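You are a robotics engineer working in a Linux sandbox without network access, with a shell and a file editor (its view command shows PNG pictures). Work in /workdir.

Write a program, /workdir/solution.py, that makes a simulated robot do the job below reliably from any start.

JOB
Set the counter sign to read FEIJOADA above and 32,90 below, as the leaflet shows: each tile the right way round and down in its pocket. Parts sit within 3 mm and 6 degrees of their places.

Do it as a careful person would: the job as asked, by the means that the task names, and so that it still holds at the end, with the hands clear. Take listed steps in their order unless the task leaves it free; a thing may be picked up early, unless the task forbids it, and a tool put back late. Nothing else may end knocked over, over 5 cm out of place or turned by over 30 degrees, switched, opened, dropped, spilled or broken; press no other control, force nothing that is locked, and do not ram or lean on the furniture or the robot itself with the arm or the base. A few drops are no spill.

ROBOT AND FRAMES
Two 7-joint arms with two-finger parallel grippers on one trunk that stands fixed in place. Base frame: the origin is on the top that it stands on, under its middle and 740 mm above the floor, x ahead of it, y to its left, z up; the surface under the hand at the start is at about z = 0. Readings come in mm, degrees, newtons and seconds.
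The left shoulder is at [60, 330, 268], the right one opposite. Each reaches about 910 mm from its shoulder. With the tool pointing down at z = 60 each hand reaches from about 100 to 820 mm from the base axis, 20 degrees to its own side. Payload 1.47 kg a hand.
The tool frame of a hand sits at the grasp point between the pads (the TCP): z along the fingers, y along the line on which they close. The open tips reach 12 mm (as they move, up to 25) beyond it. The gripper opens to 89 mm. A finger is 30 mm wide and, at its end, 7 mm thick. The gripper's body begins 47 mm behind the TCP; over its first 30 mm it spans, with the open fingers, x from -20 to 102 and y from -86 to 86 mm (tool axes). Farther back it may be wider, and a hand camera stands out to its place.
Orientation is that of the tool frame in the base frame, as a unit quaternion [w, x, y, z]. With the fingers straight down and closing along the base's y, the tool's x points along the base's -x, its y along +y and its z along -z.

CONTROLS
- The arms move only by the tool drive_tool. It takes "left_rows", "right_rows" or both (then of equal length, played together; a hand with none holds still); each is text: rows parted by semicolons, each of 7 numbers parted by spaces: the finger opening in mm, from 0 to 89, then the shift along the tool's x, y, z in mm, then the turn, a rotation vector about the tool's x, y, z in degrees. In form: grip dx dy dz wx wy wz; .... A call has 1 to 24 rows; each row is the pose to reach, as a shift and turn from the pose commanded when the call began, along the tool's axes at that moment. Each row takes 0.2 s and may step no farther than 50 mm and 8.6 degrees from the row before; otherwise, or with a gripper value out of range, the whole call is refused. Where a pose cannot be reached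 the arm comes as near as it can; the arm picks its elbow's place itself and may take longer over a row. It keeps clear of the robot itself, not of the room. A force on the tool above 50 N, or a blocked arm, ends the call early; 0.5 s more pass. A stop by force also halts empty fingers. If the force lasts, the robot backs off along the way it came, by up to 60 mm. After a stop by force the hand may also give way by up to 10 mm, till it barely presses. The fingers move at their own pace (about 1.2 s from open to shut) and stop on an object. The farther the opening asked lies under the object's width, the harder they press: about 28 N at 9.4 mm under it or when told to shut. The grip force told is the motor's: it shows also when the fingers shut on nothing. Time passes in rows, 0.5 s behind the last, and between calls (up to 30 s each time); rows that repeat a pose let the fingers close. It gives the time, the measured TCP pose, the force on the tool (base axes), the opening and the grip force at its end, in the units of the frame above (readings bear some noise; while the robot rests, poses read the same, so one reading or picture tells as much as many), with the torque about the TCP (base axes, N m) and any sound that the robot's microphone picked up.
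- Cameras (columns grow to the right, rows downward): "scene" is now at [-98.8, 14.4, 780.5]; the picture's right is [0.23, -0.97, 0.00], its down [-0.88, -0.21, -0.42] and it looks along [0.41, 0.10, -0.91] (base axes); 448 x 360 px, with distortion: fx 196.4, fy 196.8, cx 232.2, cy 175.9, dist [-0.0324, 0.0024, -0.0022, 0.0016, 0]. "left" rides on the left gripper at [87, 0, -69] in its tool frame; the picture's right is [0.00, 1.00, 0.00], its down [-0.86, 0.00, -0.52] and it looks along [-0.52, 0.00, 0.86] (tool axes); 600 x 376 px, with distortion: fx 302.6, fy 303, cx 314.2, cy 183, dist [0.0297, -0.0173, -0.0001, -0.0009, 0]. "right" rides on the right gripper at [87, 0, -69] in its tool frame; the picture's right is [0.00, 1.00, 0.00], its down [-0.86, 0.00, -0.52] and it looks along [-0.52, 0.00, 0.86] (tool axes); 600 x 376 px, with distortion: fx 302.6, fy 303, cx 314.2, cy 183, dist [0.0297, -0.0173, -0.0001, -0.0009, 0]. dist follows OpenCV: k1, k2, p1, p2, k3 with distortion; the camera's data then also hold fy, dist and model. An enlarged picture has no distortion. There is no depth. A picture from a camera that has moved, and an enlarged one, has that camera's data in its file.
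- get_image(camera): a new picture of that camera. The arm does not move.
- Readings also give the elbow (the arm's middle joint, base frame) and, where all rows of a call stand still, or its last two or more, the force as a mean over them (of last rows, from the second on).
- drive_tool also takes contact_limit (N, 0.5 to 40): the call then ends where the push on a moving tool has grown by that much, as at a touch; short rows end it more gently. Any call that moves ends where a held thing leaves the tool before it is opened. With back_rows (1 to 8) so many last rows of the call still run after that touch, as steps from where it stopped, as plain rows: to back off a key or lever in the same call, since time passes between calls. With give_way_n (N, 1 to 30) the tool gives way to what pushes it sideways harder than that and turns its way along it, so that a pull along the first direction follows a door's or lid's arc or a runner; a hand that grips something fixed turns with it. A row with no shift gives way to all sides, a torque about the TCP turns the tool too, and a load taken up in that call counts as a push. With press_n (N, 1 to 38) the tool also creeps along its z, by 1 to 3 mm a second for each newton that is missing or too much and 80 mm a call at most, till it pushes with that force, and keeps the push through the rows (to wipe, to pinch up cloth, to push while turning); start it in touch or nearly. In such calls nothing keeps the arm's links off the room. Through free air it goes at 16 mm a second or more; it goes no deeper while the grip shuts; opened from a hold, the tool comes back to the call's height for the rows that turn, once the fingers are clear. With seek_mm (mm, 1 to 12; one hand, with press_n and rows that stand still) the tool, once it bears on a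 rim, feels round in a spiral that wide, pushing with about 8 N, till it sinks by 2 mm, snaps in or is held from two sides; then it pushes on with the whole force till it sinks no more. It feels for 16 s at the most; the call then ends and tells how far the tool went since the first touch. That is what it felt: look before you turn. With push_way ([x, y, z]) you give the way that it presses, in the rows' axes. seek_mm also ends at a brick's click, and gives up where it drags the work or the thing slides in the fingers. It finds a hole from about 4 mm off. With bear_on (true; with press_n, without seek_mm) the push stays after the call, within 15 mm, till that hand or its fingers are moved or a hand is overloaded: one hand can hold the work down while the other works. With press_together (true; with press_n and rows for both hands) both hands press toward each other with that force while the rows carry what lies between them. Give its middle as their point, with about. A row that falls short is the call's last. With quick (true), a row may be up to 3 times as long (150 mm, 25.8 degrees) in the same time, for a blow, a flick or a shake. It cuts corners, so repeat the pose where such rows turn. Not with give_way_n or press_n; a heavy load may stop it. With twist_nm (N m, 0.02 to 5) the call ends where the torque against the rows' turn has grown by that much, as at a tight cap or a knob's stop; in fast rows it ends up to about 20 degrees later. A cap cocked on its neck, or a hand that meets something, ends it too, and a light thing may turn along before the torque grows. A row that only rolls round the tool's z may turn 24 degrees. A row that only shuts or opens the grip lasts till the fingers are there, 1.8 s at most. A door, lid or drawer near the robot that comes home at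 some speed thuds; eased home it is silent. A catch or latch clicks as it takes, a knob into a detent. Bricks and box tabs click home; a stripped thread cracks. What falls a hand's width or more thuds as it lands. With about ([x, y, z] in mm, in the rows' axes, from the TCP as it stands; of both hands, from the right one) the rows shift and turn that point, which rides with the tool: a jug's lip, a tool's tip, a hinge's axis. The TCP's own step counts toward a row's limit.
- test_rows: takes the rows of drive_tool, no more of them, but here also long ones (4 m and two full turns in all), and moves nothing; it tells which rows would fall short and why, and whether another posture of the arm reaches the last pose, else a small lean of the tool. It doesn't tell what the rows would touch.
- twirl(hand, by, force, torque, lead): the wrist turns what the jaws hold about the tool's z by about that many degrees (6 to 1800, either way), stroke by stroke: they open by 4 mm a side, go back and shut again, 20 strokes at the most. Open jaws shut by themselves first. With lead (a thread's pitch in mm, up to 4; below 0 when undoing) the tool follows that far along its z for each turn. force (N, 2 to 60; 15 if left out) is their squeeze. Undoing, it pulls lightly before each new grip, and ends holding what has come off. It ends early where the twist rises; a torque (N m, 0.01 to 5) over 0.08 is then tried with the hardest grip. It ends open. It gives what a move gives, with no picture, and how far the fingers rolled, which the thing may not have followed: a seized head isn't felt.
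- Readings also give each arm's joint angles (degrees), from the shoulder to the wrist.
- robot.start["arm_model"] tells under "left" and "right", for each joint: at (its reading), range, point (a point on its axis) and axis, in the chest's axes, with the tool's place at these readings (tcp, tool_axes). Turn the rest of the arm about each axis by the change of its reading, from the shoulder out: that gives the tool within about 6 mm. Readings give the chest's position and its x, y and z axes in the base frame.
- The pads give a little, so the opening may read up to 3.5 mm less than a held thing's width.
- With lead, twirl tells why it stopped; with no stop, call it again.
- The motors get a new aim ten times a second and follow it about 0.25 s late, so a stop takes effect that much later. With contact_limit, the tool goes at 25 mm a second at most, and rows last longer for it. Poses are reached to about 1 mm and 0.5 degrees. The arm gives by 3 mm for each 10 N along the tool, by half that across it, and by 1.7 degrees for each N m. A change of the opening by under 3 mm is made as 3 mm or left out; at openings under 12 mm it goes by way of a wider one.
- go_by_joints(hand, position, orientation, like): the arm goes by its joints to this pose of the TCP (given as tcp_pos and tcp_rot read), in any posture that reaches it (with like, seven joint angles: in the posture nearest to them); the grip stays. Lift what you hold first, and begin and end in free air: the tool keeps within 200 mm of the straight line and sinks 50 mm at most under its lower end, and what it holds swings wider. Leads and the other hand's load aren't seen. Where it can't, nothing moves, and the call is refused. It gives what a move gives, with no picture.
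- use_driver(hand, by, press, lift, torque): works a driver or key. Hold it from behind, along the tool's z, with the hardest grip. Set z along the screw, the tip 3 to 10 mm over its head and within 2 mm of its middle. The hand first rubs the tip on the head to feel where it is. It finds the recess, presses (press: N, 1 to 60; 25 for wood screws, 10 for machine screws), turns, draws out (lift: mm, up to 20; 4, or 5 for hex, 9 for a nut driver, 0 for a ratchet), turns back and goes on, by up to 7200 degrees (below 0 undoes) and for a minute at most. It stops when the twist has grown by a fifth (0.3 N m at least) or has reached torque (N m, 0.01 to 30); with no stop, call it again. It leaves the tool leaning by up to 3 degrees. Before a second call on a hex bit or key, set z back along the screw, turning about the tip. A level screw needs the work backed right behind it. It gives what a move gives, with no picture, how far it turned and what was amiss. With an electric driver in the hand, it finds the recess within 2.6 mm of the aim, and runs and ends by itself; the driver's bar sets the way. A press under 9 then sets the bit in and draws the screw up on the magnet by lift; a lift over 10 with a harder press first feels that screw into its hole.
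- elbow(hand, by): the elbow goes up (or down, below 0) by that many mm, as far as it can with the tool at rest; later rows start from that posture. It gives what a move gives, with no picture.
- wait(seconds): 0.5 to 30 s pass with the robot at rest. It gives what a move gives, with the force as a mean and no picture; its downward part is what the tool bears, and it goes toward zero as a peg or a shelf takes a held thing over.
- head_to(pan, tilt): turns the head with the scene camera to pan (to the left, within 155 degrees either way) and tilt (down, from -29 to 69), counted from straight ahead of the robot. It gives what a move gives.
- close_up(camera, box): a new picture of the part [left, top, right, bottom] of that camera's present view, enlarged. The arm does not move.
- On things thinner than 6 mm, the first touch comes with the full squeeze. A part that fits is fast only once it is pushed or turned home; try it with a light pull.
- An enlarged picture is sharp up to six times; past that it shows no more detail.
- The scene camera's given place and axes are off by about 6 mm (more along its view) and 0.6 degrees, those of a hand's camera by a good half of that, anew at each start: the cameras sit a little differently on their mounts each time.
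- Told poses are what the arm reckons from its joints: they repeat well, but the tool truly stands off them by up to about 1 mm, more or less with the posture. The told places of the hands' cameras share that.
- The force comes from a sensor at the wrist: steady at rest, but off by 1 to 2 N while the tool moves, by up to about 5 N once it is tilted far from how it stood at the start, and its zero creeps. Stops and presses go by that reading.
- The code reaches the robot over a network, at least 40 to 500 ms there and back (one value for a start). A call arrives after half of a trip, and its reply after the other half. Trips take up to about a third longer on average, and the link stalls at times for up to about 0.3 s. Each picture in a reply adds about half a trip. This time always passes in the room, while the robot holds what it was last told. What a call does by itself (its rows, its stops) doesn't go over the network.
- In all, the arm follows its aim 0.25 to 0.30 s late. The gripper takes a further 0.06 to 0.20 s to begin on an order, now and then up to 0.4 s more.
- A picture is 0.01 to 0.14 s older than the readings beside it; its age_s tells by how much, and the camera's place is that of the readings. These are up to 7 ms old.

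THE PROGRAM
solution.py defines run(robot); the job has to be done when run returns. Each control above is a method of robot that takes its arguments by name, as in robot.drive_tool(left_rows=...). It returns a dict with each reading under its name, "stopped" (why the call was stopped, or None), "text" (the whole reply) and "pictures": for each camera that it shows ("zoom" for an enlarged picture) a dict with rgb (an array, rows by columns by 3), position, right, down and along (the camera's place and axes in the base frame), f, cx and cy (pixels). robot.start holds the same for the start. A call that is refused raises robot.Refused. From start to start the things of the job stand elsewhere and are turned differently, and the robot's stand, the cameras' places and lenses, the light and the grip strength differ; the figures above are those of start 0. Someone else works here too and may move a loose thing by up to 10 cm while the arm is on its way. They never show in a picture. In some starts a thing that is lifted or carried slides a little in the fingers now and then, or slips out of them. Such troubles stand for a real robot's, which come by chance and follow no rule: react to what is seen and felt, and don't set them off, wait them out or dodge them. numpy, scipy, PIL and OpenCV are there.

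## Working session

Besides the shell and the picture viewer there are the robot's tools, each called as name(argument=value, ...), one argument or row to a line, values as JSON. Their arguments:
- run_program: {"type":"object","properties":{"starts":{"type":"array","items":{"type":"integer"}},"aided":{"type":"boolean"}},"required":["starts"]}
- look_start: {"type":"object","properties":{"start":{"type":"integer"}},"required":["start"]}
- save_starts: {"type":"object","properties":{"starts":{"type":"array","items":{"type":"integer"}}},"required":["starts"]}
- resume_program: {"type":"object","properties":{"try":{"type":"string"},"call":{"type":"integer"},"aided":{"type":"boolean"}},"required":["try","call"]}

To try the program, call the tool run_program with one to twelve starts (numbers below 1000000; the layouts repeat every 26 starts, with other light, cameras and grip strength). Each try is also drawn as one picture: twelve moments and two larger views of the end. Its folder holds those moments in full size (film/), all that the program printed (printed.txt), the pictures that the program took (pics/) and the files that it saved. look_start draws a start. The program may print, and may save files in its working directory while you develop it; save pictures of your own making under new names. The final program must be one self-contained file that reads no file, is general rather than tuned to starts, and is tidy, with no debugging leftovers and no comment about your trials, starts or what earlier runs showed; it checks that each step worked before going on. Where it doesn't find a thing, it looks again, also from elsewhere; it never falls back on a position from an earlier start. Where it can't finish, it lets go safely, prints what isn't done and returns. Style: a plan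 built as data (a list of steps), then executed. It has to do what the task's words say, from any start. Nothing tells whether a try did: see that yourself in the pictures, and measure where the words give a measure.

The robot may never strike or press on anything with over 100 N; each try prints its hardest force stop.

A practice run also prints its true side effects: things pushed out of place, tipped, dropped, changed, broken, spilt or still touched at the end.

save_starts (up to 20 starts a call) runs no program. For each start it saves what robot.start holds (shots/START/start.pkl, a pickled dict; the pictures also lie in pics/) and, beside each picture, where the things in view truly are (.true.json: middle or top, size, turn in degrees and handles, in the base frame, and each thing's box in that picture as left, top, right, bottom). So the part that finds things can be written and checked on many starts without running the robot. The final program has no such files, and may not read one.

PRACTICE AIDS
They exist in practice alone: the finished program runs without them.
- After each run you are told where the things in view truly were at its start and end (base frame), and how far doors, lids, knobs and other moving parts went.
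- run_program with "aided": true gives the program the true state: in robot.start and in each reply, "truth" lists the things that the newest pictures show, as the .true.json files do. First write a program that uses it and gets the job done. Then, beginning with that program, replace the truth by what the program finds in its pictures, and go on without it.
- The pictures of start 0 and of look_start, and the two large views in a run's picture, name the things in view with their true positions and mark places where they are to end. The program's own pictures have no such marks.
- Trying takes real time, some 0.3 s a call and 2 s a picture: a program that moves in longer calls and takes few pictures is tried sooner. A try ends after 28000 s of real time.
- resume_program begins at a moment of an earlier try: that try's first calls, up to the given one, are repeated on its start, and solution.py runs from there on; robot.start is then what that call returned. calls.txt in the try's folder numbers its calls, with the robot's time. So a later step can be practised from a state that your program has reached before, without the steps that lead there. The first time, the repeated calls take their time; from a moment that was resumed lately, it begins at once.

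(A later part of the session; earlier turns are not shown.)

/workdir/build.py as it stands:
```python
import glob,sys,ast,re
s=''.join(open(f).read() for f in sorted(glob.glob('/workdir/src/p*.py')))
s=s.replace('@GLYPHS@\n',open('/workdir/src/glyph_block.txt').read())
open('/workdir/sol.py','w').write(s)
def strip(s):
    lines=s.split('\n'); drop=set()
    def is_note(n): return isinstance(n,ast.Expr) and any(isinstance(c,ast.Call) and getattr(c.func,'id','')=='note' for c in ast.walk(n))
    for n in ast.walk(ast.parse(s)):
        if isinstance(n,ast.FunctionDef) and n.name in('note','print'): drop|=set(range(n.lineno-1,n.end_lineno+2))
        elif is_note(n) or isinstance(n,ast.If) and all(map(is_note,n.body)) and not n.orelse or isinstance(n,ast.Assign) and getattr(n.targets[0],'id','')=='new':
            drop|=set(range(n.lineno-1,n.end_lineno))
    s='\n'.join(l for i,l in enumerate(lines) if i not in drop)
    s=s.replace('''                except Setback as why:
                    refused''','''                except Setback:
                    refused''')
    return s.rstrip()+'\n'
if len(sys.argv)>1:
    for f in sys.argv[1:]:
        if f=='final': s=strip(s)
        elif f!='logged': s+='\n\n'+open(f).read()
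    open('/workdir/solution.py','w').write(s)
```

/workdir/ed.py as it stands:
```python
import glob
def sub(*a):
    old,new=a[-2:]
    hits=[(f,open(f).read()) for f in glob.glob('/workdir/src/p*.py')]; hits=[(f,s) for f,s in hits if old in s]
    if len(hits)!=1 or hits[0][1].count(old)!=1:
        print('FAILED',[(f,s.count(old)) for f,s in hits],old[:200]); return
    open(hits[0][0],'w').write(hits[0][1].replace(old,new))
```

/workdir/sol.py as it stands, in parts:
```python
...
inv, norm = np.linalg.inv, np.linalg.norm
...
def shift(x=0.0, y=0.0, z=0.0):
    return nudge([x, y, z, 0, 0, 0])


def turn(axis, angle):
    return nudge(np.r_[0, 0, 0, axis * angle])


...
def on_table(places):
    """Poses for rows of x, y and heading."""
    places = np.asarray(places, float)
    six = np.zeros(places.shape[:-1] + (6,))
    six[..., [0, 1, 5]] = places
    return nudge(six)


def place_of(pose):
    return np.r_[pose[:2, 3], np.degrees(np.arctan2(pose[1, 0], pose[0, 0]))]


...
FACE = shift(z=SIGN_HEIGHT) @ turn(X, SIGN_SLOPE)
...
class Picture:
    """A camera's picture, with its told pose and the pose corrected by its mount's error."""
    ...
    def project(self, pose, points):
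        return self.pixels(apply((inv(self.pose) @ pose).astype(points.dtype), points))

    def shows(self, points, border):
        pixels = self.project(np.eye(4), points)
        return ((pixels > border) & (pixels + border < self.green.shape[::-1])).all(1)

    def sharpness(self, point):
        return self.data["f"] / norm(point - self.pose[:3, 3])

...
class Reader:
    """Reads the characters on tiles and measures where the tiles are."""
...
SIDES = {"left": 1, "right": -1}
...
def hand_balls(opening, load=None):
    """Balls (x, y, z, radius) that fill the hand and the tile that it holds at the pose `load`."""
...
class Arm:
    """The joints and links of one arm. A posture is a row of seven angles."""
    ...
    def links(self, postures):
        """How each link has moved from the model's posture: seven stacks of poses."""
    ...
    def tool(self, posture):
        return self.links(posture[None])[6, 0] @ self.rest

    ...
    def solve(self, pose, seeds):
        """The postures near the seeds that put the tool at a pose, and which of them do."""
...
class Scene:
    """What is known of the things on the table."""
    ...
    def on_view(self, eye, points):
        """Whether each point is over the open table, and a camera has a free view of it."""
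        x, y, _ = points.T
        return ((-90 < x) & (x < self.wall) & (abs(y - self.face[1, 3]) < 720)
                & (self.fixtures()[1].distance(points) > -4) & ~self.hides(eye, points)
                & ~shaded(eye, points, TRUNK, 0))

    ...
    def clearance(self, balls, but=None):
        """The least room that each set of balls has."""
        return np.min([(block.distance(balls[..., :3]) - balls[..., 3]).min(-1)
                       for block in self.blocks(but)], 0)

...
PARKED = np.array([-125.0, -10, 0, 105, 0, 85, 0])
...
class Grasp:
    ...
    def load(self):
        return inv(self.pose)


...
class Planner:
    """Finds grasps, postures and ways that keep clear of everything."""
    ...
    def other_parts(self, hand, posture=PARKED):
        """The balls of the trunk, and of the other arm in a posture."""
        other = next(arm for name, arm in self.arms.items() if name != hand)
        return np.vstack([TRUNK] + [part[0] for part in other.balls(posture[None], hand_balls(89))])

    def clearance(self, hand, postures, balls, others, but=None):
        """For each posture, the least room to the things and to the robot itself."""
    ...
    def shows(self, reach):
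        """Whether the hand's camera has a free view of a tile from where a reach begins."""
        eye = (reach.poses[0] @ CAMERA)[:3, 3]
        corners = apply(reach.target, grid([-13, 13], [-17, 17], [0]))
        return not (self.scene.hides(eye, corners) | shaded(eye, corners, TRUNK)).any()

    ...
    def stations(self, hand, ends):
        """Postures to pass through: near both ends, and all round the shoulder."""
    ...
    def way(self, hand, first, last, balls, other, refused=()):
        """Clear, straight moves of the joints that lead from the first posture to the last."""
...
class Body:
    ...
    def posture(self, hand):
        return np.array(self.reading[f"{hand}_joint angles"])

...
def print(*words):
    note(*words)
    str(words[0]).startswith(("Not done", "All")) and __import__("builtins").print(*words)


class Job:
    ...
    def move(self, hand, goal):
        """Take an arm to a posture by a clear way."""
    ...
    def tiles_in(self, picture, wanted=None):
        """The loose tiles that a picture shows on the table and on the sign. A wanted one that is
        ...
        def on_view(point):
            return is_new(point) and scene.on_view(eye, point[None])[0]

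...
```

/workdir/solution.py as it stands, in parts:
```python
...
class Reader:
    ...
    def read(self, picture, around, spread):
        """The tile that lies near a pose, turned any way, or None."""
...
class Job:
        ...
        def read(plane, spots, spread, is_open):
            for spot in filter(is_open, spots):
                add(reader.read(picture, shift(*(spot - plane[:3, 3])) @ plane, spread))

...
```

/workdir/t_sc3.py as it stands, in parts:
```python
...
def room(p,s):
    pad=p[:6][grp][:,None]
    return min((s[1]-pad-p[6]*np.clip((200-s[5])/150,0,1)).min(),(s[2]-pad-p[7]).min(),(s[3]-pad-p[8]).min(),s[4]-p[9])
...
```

```bash
cd /workdir; cat > t_start.py <<'E'
from sol import *
from builtins import print
import pickle,glob,sys
np.set_printoptions(precision=0,suppress=True,linewidth=200)
S=sorted(int(d.split('/')[1]) for d in glob.glob('shots/*'))
for s in sorted(S,key=lambda s:(s%26,s)):
    st=pickle.load(open(f'shots/{s}/start.pkl','rb'))
    print(f'{s:5d} {s%26:2d}',*[f"{np.array(st[h+'_tcp_pos'])} {np.array(st[h+'_joint angles'])}" for h in SIDES])
E
python3 t_start.py | tr -s ' ' | sed 's/\. / /g; s/\.\]/]/g'
```

```text
 0 0 [378 101 299] [ 49 -17 -12 122 -4 75 -141] [ 373 -274 361] [ 73 -46 -39 121 -27 96 -139]
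 1014 0 [483 90 341] [ 23 2 6 97 -0 82 -150] [ 402 -283 314] [ 83 -52 -49 125 -36 94 -135]
 1 1 [360 292 317] [ 78 -58 -43 130 -35 97 -133] [386 -68 347] [ 37 -12 2 110 0 82 -141]
 53 1 [514 406 298] [ 64 59 -113 105 54 101 129] [ 446 -125 262] [ 41 -8 -12 119 -2 68 -150]
 1015 1 [394 242 306] [ 36 -28 -17 129 -8 78 -158] [ 372 -122 333] [ 62 -22 -23 120 -9 81 -138]
 2 2 [378 101 361] [ 49 -17 -11 112 -3 85 -141] [ 331 -209 364] [ 62 -40 -25 125 -15 92 -138]
 1016 2 [380 93 356] [ 38 -15 -1 112 -0 84 -143] [ 372 -275 336] [ 72 -47 -40 126 -28 93 -139]
 3 3 [442 136 267] [ 40 -9 -12 120 -2 69 -151] [ 433 -165 267] [ 83 -23 -51 124 -18 72 -140]
 1017 3 [373 119 365] [ 60 -21 -21 114 -7 86 -139] [ 364 -143 367] [ 57 -25 -20 116 -8 87 -140]
 4 4 [462 21 268] [ 25 6 13 104 -1 71 -142] [ 410 -396 261] [-59 -32 40 133 21 73 150]
 1018 4 [319 29 367] [ 44 -15 4 110 1 85 -132] [ 345 -308 350] [ 66 -53 -36 127 -28 98 -142]
 5 5 [ 82 730 294] [-85 -15 -2 122 -0 74 94] [386 62 356] [ 46 7 5 88 -0 86 -129]
 1019 5 [402 474 338] [-34 -21 9 120 3 81 154] [462 23 325] [ 32 12 11 87 -2 82 -137]
 6 6 [387 -58 325] [ 45 6 5 94 -0 80 -130] [ 362 -416 341] [-52 -36 25 127 15 87 148]
 7 7 [391 246 286] [ 80 -46 -48 131 -32 85 -134] [ 450 -105 258] [ 30 -5 -0 117 0 68 -150]
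 8 8 [317 48 367] [ 42 -18 5 113 2 86 -134] [ 454 -452 278] [-76 -22 51 121 17 73 148]
 9 9 [388 -52 324] [ 45 5 4 96 -0 80 -130] [ 69 -731 286] [-80 -15 -8 123 -2 72 93]
 10 10 [378 103 309] [ 50 -18 -12 121 -4 76 -141] [ 403 -226 321] [ 77 -37 -44 123 -25 86 -139]
 11 11 [345 186 363] [ 61 -34 -24 122 -13 90 -139] [ 360 -154 359] [ 57 -27 -20 119 -9 86 -140]
 12 12 [376 109 367] [ 60 -19 -20 112 -6 86 -139] [ 373 -273 367] [ 73 -45 -39 120 -27 97 -140]
 13 13 [318 41 367] [ 41 -17 6 112 2 86 -133] [ 358 -293 341] [ 71 -52 -39 127 -30 96 -139]
 1001 13 [462 18 323] [ 28 6 11 94 -1 80 -141] [ 361 -289 336] [ 70 -50 -39 128 -29 95 -139]
 14 14 [374 272 296] [ 73 -49 -43 132 -31 88 -138] [384 -79 289] [ 43 -13 -4 121 -1 72 -141]
 1002 14 [456 333 275] [ 66 -30 -55 124 -25 76 -158] [383 -83 325] [ 44 -14 -6 116 -2 78 -141]
 15 15 [462 34 237] [ 26 5 11 109 -1 66 -143] [ 379 -266 327] [ 73 -45 -41 127 -28 90 -139]
 1003 15 [318 35 368] [ 43 -16 5 111 2 86 -132] [ 379 -265 292] [ 72 -46 -43 132 -30 85 -139]
 16 16 [501 36 288] [ 10 11 26 95 -5 75 -143] [ 437 -311 260] [ 70 -37 -54 129 -30 77 -150]
 1004 16 [390 39 338] [ 60 -8 -17 107 -2 80 -136] [ 451 -411 266] [-70 -25 50 125 20 72 151]
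 17 17 [434 160 298] [ 40 -14 -14 119 -3 74 -153] [ 355 -164 355] [ 64 -30 -25 121 -12 87 -138]
 1005 17 [373 118 312] [ 61 -21 -22 122 -8 78 -138] [ 362 -149 335] [ 60 -27 -23 123 -10 83 -139]
 18 18 [443 132 264] [ 41 -9 -13 120 -2 68 -151] [ 394 -243 287] [ 75 -41 -45 130 -28 82 -138]
 1006 18 [435 158 273] [ 40 -13 -14 123 -3 70 -152] [ 418 -198 290] [ 80 -31 -48 125 -23 78 -139]
 19 19 [451 208 312] [ 70 -20 -44 117 -14 78 -150] [ 431 -167 262] [ 83 -23 -52 125 -19 71 -140]
 1007 19 [371 125 344] [ 61 -23 -22 118 -8 83 -138] [ 345 -186 340] [ 62 -35 -25 127 -14 86 -138]
 20 20 [357 415 361] [-105 -66 42 120 42 112 114] [388 54 337] [ 46 5 4 93 -0 82 -130]
 1008 20 [ 88 729 358] [-83 -15 -3 111 -1 84 95] [462 -2 363] [ 31 9 9 84 -2 87 -140]
 21 21 [322 225 367] [ 61 -43 -24 126 -16 94 -138] [385 -74 302] [ 41 -13 -2 118 -0 74 -141]
 1009 21 [365 284 354] [ 80 -54 -41 123 -33 101 -134] [459 -59 349] [ 29 1 5 96 -0 83 -146]
 22 22 [378 266 342] [ 82 -50 -43 123 -32 96 -133] [378 -98 362] [ 46 -16 -9 111 -2 85 -142]
 1010 22 [443 298 279] [ 73 -35 -54 125 -29 79 -150] [ 375 -114 306] [ 52 -20 -15 123 -5 76 -141]
 23 23 [381 90 350] [ 48 -15 -10 112 -3 82 -141] [ 411 -283 276] [ 82 -50 -53 129 -38 87 -136]
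 1011 23 [386 67 334] [ 40 -12 -1 112 -0 80 -141] [ 390 -249 325] [ 74 -41 -42 125 -26 88 -139]
 24 24 [385 71 289] [ 46 -12 -7 120 -2 72 -140] [ 324 -221 367] [ 59 -41 -23 126 -15 93 -139]
 1012 24 [456 78 271] [ 29 -1 4 111 0 70 -148] [ 393 -246 292] [ 75 -42 -45 130 -28 83 -138]
 25 25 [413 208 319] [ 38 -21 -16 122 -6 78 -156] [ 351 -175 333] [ 61 -33 -24 126 -13 84 -138]
 1013 25 [364 146 336] [ 62 -27 -24 122 -10 83 -138] [ 354 -166 327] [ 60 -31 -23 126 -12 82 -139]
```

save_starts(
  starts=[1041,1067,1093,1119,1145,1171,1045,1071,1097,1123,1060,1086,1112,1138,1054,1080,1047,1073,1062,1088],
)

```text
shots/1041: start.pkl, pics/000_scene.true.json, pics/000_right.true.json, pics/000_left.true.json
shots/1067: start.pkl, pics/000_scene.true.json, pics/000_right.true.json, pics/000_left.true.json
shots/1093: start.pkl, pics/000_scene.true.json, pics/000_right.true.json, pics/000_left.true.json
shots/1119: start.pkl, pics/000_scene.true.json, pics/000_right.true.json, pics/000_left.true.json
shots/1145: start.pkl, pics/000_scene.true.json, pics/000_right.true.json, pics/000_left.true.json
shots/1171: start.pkl, pics/000_scene.true.json, pics/000_right.true.json, pics/000_left.true.json
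shots/1045: start.pkl, pics/000_scene.true.json, pics/000_right.true.json, pics/000_left.true.json
shots/1071: start.pkl, pics/000_scene.true.json, pics/000_right.true.json, pics/000_left.true.json
shots/1097: start.pkl, pics/000_scene.true.json, pics/000_right.true.json, pics/000_left.true.json
shots/1123: start.pkl, pics/000_scene.true.json, pics/000_right.true.json, pics/000_left.true.json
shots/1060: start.pkl, pics/000_scene.true.json, pics/000_right.true.json, pics/000_left.true.json
shots/1086: start.pkl, pics/000_scene.true.json, pics/000_right.true.json, pics/000_left.true.json
shots/1112: start.pkl, pics/000_scene.true.json, pics/000_right.true.json, pics/000_left.true.json
shots/1138: start.pkl, pics/000_scene.true.json, pics/000_right.true.json, pics/000_left.true.json
shots/1054: start.pkl, pics/000_scene.true.json, pics/000_right.true.json, pics/000_left.true.json
shots/1080: start.pkl, pics/000_scene.true.json, pics/000_right.true.json, pics/000_left.true.json
shots/1047: start.pkl, pics/000_scene.true.json, pics/000_right.true.json, pics/000_left.true.json
shots/1073: start.pkl, pics/000_scene.true.json, pics/000_right.true.json, pics/000_left.true.json
shots/1062: start.pkl, pics/000_scene.true.json, pics/000_right.true.json, pics/000_left.true.json
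shots/1088: start.pkl, pics/000_scene.true.json, pics/000_right.true.json, pics/000_left.true.json
```

save_starts(
  starts=[1197,1223,1149,1175,1164,1190,1106,1132,1099,1125,1114,1140,1049,1075,1101,1046,1072,1048,1074,1061],
)

```text
shots/1197: start.pkl, pics/000_scene.true.json, pics/000_right.true.json, pics/000_left.true.json
shots/1223: start.pkl, pics/000_scene.true.json, pics/000_right.true.json, pics/000_left.true.json
shots/1149: start.pkl, pics/000_scene.true.json, pics/000_right.true.json, pics/000_left.true.json
shots/1175: start.pkl, pics/000_scene.true.json, pics/000_right.true.json, pics/000_left.true.json
shots/1164: start.pkl, pics/000_scene.true.json, pics/000_right.true.json, pics/000_left.true.json
shots/1190: start.pkl, pics/000_scene.true.json, pics/000_right.true.json, pics/000_left.true.json
shots/1106: start.pkl, pics/000_scene.true.json, pics/000_right.true.json, pics/000_left.true.json
shots/1132: start.pkl, pics/000_scene.true.json, pics/000_right.true.json, pics/000_left.true.json
shots/1099: start.pkl, pics/000_scene.true.json, pics/000_right.true.json, pics/000_left.true.json
shots/1125: start.pkl, pics/000_scene.true.json, pics/000_right.true.json, pics/000_left.true.json
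shots/1114: start.pkl, pics/000_scene.true.json, pics/000_right.true.json, pics/000_left.true.json
shots/1140: start.pkl, pics/000_scene.true.json, pics/000_right.true.json, pics/000_left.true.json
shots/1049: start.pkl, pics/000_scene.true.json, pics/000_right.true.json, pics/000_left.true.json
shots/1075: start.pkl, pics/000_scene.true.json, pics/000_right.true.json, pics/000_left.true.json
shots/1101: start.pkl, pics/000_scene.true.json, pics/000_right.true.json, pics/000_left.true.json
shots/1046: start.pkl, pics/000_scene.true.json, pics/000_right.true.json, pics/000_left.true.json
shots/1072: start.pkl, pics/000_scene.true.json, pics/000_right.true.json, pics/000_left.true.json
shots/1048: start.pkl, pics/000_scene.true.json, pics/000_right.true.json, pics/000_left.true.json
shots/1074: start.pkl, pics/000_scene.true.json, pics/000_right.true.json, pics/000_left.true.json
shots/1061: start.pkl, pics/000_scene.true.json, pics/000_right.true.json, pics/000_left.true.json
```

```bash
cd /workdir; cat > t_start.py <<'E'
from sol import *
from builtins import print
import pickle,glob,sys,time,copy
np.set_printoptions(precision=0,suppress=True,linewidth=200)
S=[int(a) for a in sys.argv[1:]] or sorted(int(d.split('/')[1]) for d in glob.glob('shots/*'))
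def lifted(arm,q):
    free=copy.copy(arm); free.low,free.high=np.full(7,-360.),np.full(7,360.)
    pose=arm.tool(q); x,_,z=pose[:3,3]
    for t in np.linspace(0,1,6): q=free.solve(shift(t*min(400-x,0),0,t*max(380-z,0))@pose,[q])[0][0]
    return q
if __name__=='__main__':
  for s in sorted(S,key=lambda s:(s%26,s)):
    st=pickle.load(open(f'shots/{s}/start.pkl','rb')); arms={h:Arm(st,h) for h in SIDES}; P=Planner(arms,Scene()); t0=time.time()
    q={h:lifted(arms[h],np.array(st[h+'_joint angles'])) for h in SIDES}; q0=dict(q); out=[]
    for h,o in (('left','right'),('right','left')):
        w=P.way(h,q[h],PARKED,hand_balls(89),q[o]); q[h]=PARKED; out.append(w and len(w))
    if None in out or max(out)>4 or max(abs(q0[h][2]) for h in SIDES)>70: print(f'{s:5d} {s%26:2d}',out,*[f"{np.array(st[h+'_tcp_pos'])} {q0[h]}" for h in SIDES],round(time.time()-t0))
  print(len(S))
E
export OMP_NUM_THREADS=1 OPENBLAS_NUM_THREADS=1; python3 t_start.py | tr -s ' ' | sed 's/\. / /g; s/\.\]/]/g'; python3 -c "
import pickle;st=pickle.load(open('shots/0/start.pkl','rb'));print(st['arm_model']['left']['range'])"
```

```text
 53 1 [None, 2] [514 406 298] [ 75 58 -133 111 42 111 122] [ 446 -125 262] [ 43 -15 -10 107 -2 88 -146] 0
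86
[[-175.0, 175.0], [-116.0, 118.0], [-175.0, 175.0], [-3.0, 181.0], [-175.0, 175.0], [-95.0, 178.0], [-175.0, 175.0]]
```

```bash
cd /workdir; cat > t_start2.py <<'E'
from t_start import *
st=pickle.load(open('shots/53/start.pkl','rb')); arms={h:Arm(st,h) for h in SIDES}; P=Planner(arms,Scene())
rng=np.random.default_rng(0)
other=np.array([43,-15,-10,107,-2,88,-146.])
def cases(n):
    out=[('left',lifted(arms['left'],np.array(st['left_joint angles'])))]
    while len(out)<n:
        h='left' if rng.random()<.7 else 'right'; arm=arms[h]; free=copy.copy(arm); free.low,free.high=np.array(st['arm_model'][h]['range']).T
        pose=shift(rng.uniform(320,520),arm.side*rng.uniform(200,500),rng.uniform(240,370))@turn(Y,180)
        seed=np.array([rng.uniform(-150,150),rng.uniform(-80,80),rng.uniform(-150,150),115,rng.uniform(-60,60),90,rng.uniform(-170,170)])
        q,g=free.solve(pose,[seed])
        if not g[0] or abs(q[0,4])>80 or abs(q[0,1])>80 or q[0,5]<30: continue
        q=lifted(arm,q[0])
        if abs(q).max()>175: continue
        th,own=P.clearance(h,q[None],hand_balls(89),P.other_parts(h,other))
        if th[0]>5 and own[0]>10: out.append((h,q))
    return out
if __name__=='__main__':
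  bad=0; t0=time.time(); L=[]
  for h,q in cases(120):
    w=P.way(h,q,PARKED,hand_balls(89),other)
    if w is None: bad+=1; bad<8 and print(h,q,arms[h].tool(q)[:3,3])
    else: L.append(len(w))
  print(bad,np.bincount(L),time.time()-t0)
E
export OMP_NUM_THREADS=1 OPENBLAS_NUM_THREADS=1; python3 t_start2.py
cat > t_y.py <<'E'
from t_start2 import *
h,q=cases(1)[0]; arm=arms[h]; others=P.other_parts(h,other); S=np.array([q,PARKED]+P.stations(h,[q,PARKED])); print(P.clearance(h,S[:2],hand_balls(89),others))
for s in S[1:]:
    ps=np.linspace(q,s,40); path=(arm.links(ps)[6]@arm.rest)[:,:3,3]; r=P.clearance(h,ps,hand_balls(89),others)
    print(s,round(norm(path-np.linspace(path[0],path[-1],40),axis=1).max()),round(path[:,2].min()-min(path[0,2],path[-1,2])),round(r[0].min()),round(r[1].min()))
E
python3 t_y.py | tr -s ' ' | awk 'NR<3 || NR%2' 
```

```text
left [  75.   58. -133.  111.   42.  111.  122.] [400. 406. 380.]
right [-167.   21. -174.  113.    2.   88. -161.] [ 400. -201.  380.]
right [ 113.   52. -130.  110.   38.  106.  161.] [ 400. -204.  380.]
left [  79.   46. -135.  114.   31.  101.  121.] [370. 480. 380.]
right [ 106.   36. -140.  114.   22.   94.  143.] [ 400. -413.  380.]
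right [ -73.   77.  140.  109.  -54.  129. -125.] [ 400. -365.  380.]
left [  87.   53. -136.  115.   35.  105.  127.] [379. 404. 380.]
20 [ 0 14 33 34  3  7  9] 9.738389015197754
(array([ 87., 333.]), array([104., 185.]))
[-125. -10. 0. 105. 0. 85. 0.] 238 -173 -10 104
[ 74. -46. -46. 99. -34. 112. -156.] 114 -82 -12 104
[ 76. -42. -46. 92. -33. 116. -157.] 110 -67 1 104
[ 94. -46. -45. 98. -34. 114. -136.] 114 -78 -11 104
[-125. 0. -0. 69. -0. 110. -0.] 264 -120 -11 104
[-120. -17. 7. 100. 2. 97. 12.] 232 -163 -15 104
[-121. 14. 4. 65. -1. 101. 8.] 249 -150 -15 104
[-125. -10. 0. 105. 0. 85. 122.] 238 -173 -8 104
[-125. -35. 0. 135. 0. 80. 122.] 226 -135 -8 104
[-70. -10. 0. 105. 0. 85. 122.] 188 -173 -38 104
[-70. -35. 0. 135. 0. 80. 122.] 187 -135 -32 97
[-20. -10. 0. 105. 0. 85. 122.] 191 -173 -95 104
[-20. -35. 0. 135. 0. 80. 122.] 184 -135 -67 104
[ 30. -10. 0. 105. 0. 85. 122.] 196 -173 -120 84
[ 30. -35. 0. 135. 0. 80. 122.] 179 -135 -102 104
[ 65. -10. 0. 105. 0. 85. 122.] 211 -173 -114 -12
[ 65. -35. 0. 135. 0. 80. 122.] 182 -135 -106 77
```

```bash
cd /workdir; cat > /tmp/e.py <<'E'
from ed import sub
sub('''        """Postures to pass through: near both ends, and all round the shoulder."""''','''        """Postures to pass through: near both ends, all round the shoulder, and with the upper
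        arm upright, where a twisted arm can unwind without moving the hand."""''')
sub('''            stations.append([bearing, pitch, 0, bend, 0, 180 - bend - pitch, end[6]])
''','''            stations.append([bearing, pitch, 0, bend, 0, 180 - bend - pitch, end[6]])
        for end, bend in itertools.product(ends, (85, 110)):
            if abs(end[2]) > arm.high[2]:
                bearing = np.clip((end[0] + end[2] + 180) % 360 - 180, arm.low[0], arm.high[0])
                upright = np.array([end[0], 0, end[2], bend, 0, 180 - bend, end[6]])
                stations += [upright, np.r_[bearing, 0, 0, upright[3:]]]
''')
E
PYTHONPATH=. python3 /tmp/e.py; python3 build.py; export OMP_NUM_THREADS=1 OPENBLAS_NUM_THREADS=1; python3 t_start2.py; python3 - <<'E'
from t_start2 import *
h,q=cases(1)[0]
for a,b in P.way(h,q,PARKED,hand_balls(89),other): print(b,arms[h].tool(b)[:3,3])
E
```

```text
right [-167.   21. -174.  113.    2.   88. -161.] [ 400. -201.  380.]
right [ -73.   77.  140.  109.  -54.  129. -125.] [ 400. -365.  380.]
left [ -92.   47.  142.  119.  -28.  101. -126.] [349. 216. 380.]
left [165.  20. 174. 112.  -2.  88. 159.] [400. 476. 380.]
left [-174.   24. -174.  115.    2.   89. -169.] [400. 245. 380.]
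left [ -81.   46.  131.  111.  -33.  101. -126.] [400. 211. 380.]
right [ -79.   77.  140.  108.  -54.  129. -131.] [ 400. -398.  380.]
8 [ 0 14 33 49 15  1] 10.113640546798706
[  75.    0. -133.   85.    0.   95.  122.] [309. 720. 421.]
[-25.  -5. -66.  95.   0.  90.  61.] [ 43. 781. 371.]
[-125.  -10.    0.  105.    0.   85.    0.] [-183.  678.  366.]
```

```bash
cd /workdir; cat > /tmp/e.py <<'E'
from ed import sub
sub('''        """Lift both hands above everything, and swing them out of the head camera's way."""''','''        """Lift both hands above everything, and swing them out of the head camera's way: the
        more twisted arm last, as it needs more room."""''')
sub('''        for hand in SIDES:
            self.move(hand, PARKED)''','''        for hand in sorted(SIDES, key=lambda name: abs(self.body.posture(name)[2]) > 70):
            self.move(hand, PARKED)''')
sub('''        for end, bend in itertools.product(ends, (85, 110)):
            if abs(end[2]) > arm.high[2]:
                bearing = np.clip((end[0] + end[2] + 180) % 360 - 180, arm.low[0], arm.high[0])
                upright = np.array([end[0], 0, end[2], bend, 0, 180 - bend, end[6]])
                stations += [upright, np.r_[bearing, 0, 0, upright[3:]]]
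''','''        for end, part, bend in itertools.product(ends, (1, 0.66, 0.33, 0), (85, 110)):
            if abs(end[2]) > arm.high[2]:
                first = part * end[0] + (1 - part) * np.clip(end[0] + end[2], -125, 0)
                stations.append([first, 0, part * end[2], bend, 0, 180 - bend, end[6]])
''')
E
PYTHONPATH=. python3 /tmp/e.py; python3 build.py; export OMP_NUM_THREADS=1 OPENBLAS_NUM_THREADS=1; sed -i 's/w=P.way(h,q,PARKED,hand_balls(89),other)/w=P.way(h,q,PARKED,hand_balls(89),PARKED if abs(q[2])>70 else other)/; s/cases(120)/cases(200)/' t_start2.py; python3 t_start2.py; python3 t_start.py
```

```text
right [-167.   21. -174.  113.    2.   88. -161.] [ 400. -201.  380.]
left [165.  20. 174. 112.  -2.  88. 159.] [400. 476. 380.]
left [-174.   24. -174.  115.    2.   89. -169.] [400. 245. 380.]
right [-170.   22. -174.  114.    2.   88. -164.] [ 400. -216.  380.]
right [165.  21. 174. 113.  -2.  88. 160.] [ 400. -467.  380.]
left [168.  22. 174. 114.  -2.  88. 163.] [400. 445. 380.]
6 [ 0 18 67 88 20  1] 16.336976766586304
   53  1 [3, 2] [514. 406. 298.] [  75.   58. -133.  111.   42.  111.  122.] [ 446. -125.  262.] [  43.  -15.  -10.  107.   -2.   88. -146.] 0
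86
```

```bash
cd /workdir; python3 build.py final; python3 -c "
import json;d=json.load(open('shots/53/pics/000_right.true.json'));print(str(d)[:500])"; cat > t_light.py <<'E'
from sol import *
from builtins import print
import pickle,glob,sys,json,time
cv2.setNumThreads(1)
np.set_printoptions(precision=0,suppress=True,linewidth=200)
L=pickle.load(open('layouts.pkl','rb'))
class J(Job):
    def __init__(s): s.reader=Reader()
job=J(); S=[s for s in sorted(int(d.split('/')[1]) for d in glob.glob('shots/*')) if s>26][int(sys.argv[1])::2]; ok=0
for s in S:
    st=pickle.load(open(f'shots/{s}/start.pkl','rb')); l=L[s%26]
    sc=job.scene=Scene(); sc.face=on_table(l['sign'])@FACE; sc.leaflet=on_table(l['leaflet']); sc.wall=l['sign'][0]+460
    for h in SIDES:
        p=Picture(st['pictures'][h],h,np.zeros(6)); F=job.tiles_in(p); T=[(g,np.array([x,y,18.]),w) for g,x,y,w in l['tiles']]
        for t in F:
            m=[w for g,c,w in T if g==t.glyph and norm(c-t.place)<18]
            if not m: print(s,h,'FALSE',t.glyph,t.place)
            elif abs((place_of(t.pose)[2]-m[0]+(90 if t.glyph in 'IO0' else 180))%(180 if t.glyph in 'IO0' else 360)-(90 if t.glyph in 'IO0' else 180))>8: print(s,h,'YAW',t.glyph)
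            else: ok+=1
        for g,c,w in T:
            px=p.project(np.eye(4),c[None])[0]
            if p.shows(c[None],38)[0] and px[1]<190 and p.sharpness(c)>.63 and norm(c-p.pose[:3,3])<1.7*p.pose[2,3] and sc.on_view(p.pose[:3,3],c[None])[0] and not any(t.glyph==g and norm(c-t.place)<18 for t in F):
                G=job.tiles_in(p,g); print(s,h,'miss',g,px,round(p.sharpness(c),2),[(t.glyph,round(t.pose[2,2],1)) for t in G if norm(c-t.place)<25])
print(ok)
E
export OMP_NUM_THREADS=1 OPENBLAS_NUM_THREADS=1; (python3 t_light.py 0 > /tmp/l0.txt &); python3 t_light.py 1; sleep 20; cat /tmp/l0.txt
```

```text
{'time_s': 0.0, 'things': [{'name': 'letter f tile', 'centre': [457.0, -174.0, 9.0], 'size': [32.0, 42.0, 18.0], 'yaw': 110.0, 'tilt': 0, 'foot_top_z': [0.0, 18.0], 'box': [242, 78, 288, 129]}, {'name': 'letter e tile', 'centre': [255.0, -38.0, 9.0], 'size': [32.0, 42.0, 18.0], 'yaw': -76.0, 'tilt': 0, 'foot_top_z': [0.0, 18.0]}, {'name': 'letter i tile', 'centre': [463.0, 603.0, 9.0], 'size': [32.0, 42.0, 18.0], 'yaw': -57.0, 'tilt': 0, 'foot_top_z': [0.0, 18.0]}, {'name': 'letter j tile', 'cen
1003 left YAW O
1003 left miss 2 [155.  59.] 0.64 [('2', np.float64(1.0))]
1013 left miss O [130.  63.] 0.67 []
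1017 left FALSE O [ 528. -244.   18.]
1045 left miss P [299. 185.] 0.77 []
1047 right miss F [320. 167.] 0.79 [('F', np.float64(1.0))]
1047 right miss O [390.  81.] 0.85 []
1047 right miss D [184. 168.] 0.72 []
1062 right miss F [364. 123.] 0.76 [('F', np.float64(1.0))]
1062 right miss O [392.  42.] 0.79 [('O', np.float64(1.0))]
1062 right miss D [149.  51.] 0.72 []
1073 left miss O [96. 71.] 0.64 []
1073 left miss R [499. 110.] 0.64 [('R', np.float64(1.0))]
1132 left miss 2 [129.  60.] 0.67 []
1132 right miss D [145. 142.] 0.7 []
183
1041 left miss P [273. 148.] 0.86 []
1067 right miss O [398.  77.] 0.73 []
1067 right miss D [270.  50.] 0.76 []
1072 right miss 2 [486.  99.] 0.67 []
1080 right miss F [279.  65.] 0.73 []
1080 right miss D [194. 129.] 0.65 []
1080 right miss A [195.  46.] 0.69 [('A', np.float64(1.0))]
1138 right miss D [198.  52.] 0.8 [('D', np.float64(1.0))]
1145 left miss I [549. 115.] 0.7 []
1145 left miss R [466.  76.] 0.81 []
1164 left miss 3 [50. 61.] 0.63 [('3', np.float64(1.0))]
1164 left miss P [300. 167.] 0.72 []
1175 left miss J [162. 155.] 0.74 []
1197 left miss O [76. 68.] 0.69 [('O', np.float64(1.0))]
159
```

```bash
cd /workdir && ls && wc -l solution.py && awk 'length > 100' solution.py | wc -l && python3 -c "import ast;ast.parse(open('solution.py').read())" && grep -n "note(\|log.txt\|truth" solution.py | head
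```

```text
build.py
dev1.py
dev2.py
dev3.py
dev4.py
dev5.py
devlib.py
e1.py
e10.py
e11.py
e2.py
e3.py
e4.py
e5.py
e6.py
e7.py
e8.py
e9.py
ed.py
glyphs.pkl
glyphs.py
kin.py
layouts.pkl
log.txt
main.py
meas1.py
meas2.py
meas3.py
meas4.py
mkdata.py
mont.py
pics
runs
shots
showlog.py
sol.py
sol_old.py
solution.py
src
src_v1
src_v2
src_v3
src_v4
src_v5
start0
summ.sh
t_bias.py
t_blank.py
t_blank2.py
t_case.py
t_col.py
t_col2.py
t_det.py
t_dr.py
t_fail.py
t_held.py
t_i.py
t_lean0.py
t_lean1.py
t_lib.py
t_light.py
t_low.py
t_m.py
t_miss.py
t_ph.py
t_plan.py
t_rim.py
t_roll.py
t_sc.py
t_sc2.py
t_sc3.py
t_sc4.py
t_sc5.py
t_sc6.py
t_seat.py
t_sign.py
t_sign2.py
t_sign3.py
t_sim.py
t_start.py
t_start2.py
t_tum.py
t_tum2.py
t_tum3.py
t_vis.py
t_w.py
t_way.py
t_x.py
t_y.py
view
1872 solution.py
0
```

run_program(
  starts=[53],
)

```text
start 53: the program ran to its end; ended at 792 s after 412 calls; force stops 0; side effects: none; picture: runs/030_start53/film.png
truly, at the start (base frame, mm): letter f tile middle [457.0, -174.0, 9.0], turned 110.0 degrees; letter e tile middle [255.0, -38.0, 9.0], turned -76.0 degrees; letter i tile middle [463.0, 603.0, 9.0], turned -57.0 degrees; letter j tile middle [282.0, 496.0, 9.0], turned 92.0 degrees; letter o tile middle [369.0, -8.0, 9.0], turned -37.0 degrees; letter a tile middle [200.0, 592.0, 9.0], turned 82.0 degrees; letter d tile middle [338.0, -165.0, 9.0], turned -69.0 degrees; letter a tile middle [294.0, -246.0, 9.0], turned 171.0 degrees; figure two tile middle [297.0, -94.0, 9.0], turned -92.0 degrees; figure nine tile middle [113.0, 49.0, 9.0], turned -29.0 degrees; figure zero tile middle [298.0, 783.0, 9.0], turned 15.0 degrees; letter r tile middle [420.0, 500.0, 9.0], turned -93.0 degrees; sign leaflet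 middle [566.0, 132.0, 133.0], turned -90.0 degrees; counter sign middle [306.0, 250.0, 36.0], turned -90.0 degrees; figure five tile middle [335.0, 580.0, 9.0], turned -83.0 degrees
truly, at the end (base frame, mm): letter f tile middle [327.0, 390.0, 57.0], turned -90.0 degrees; letter e tile middle [326.0, 349.0, 56.0], turned -90.0 degrees; letter i tile middle [326.0, 309.0, 56.0], turned 90.0 degrees; letter j tile middle [327.0, 270.0, 57.0], turned -90.0 degrees; letter o tile middle [327.0, 230.0, 57.0], turned -90.0 degrees; letter a tile middle [326.0, 190.0, 56.0], turned -90.0 degrees; letter d tile middle [326.0, 150.0, 56.0], turned -90.0 degrees; letter a tile middle [326.0, 110.0, 56.0], turned -90.0 degrees; figure three tile middle [257.0, 290.0, 38.0], turned -90.0 degrees; figure two tile middle [257.0, 250.0, 38.0], turned -90.0 degrees; figure nine tile middle [257.0, 194.0, 38.0], turned -90.0 degrees; figure zero tile middle [257.0, 154.0, 38.0], turned 90.0 degrees
the left arm found no clear way
the right arm found no clear way
set the F: the left arm found no clear way
set the F: the right arm found no clear way
set the F: the right arm found no clear way
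set the F: the left arm found no clear way
set the F: the left arm found no clear way
set the F: the right arm found no clear way
set the F: the left arm found no clear way
set the F: the right arm found no clear way
set the F: the left arm found no clear way
the left arm found no clear way
the right arm found no clear way
the right arm found no clear way
the left arm found no clear way
set the F: the F is out of reach
All tiles are set.
```

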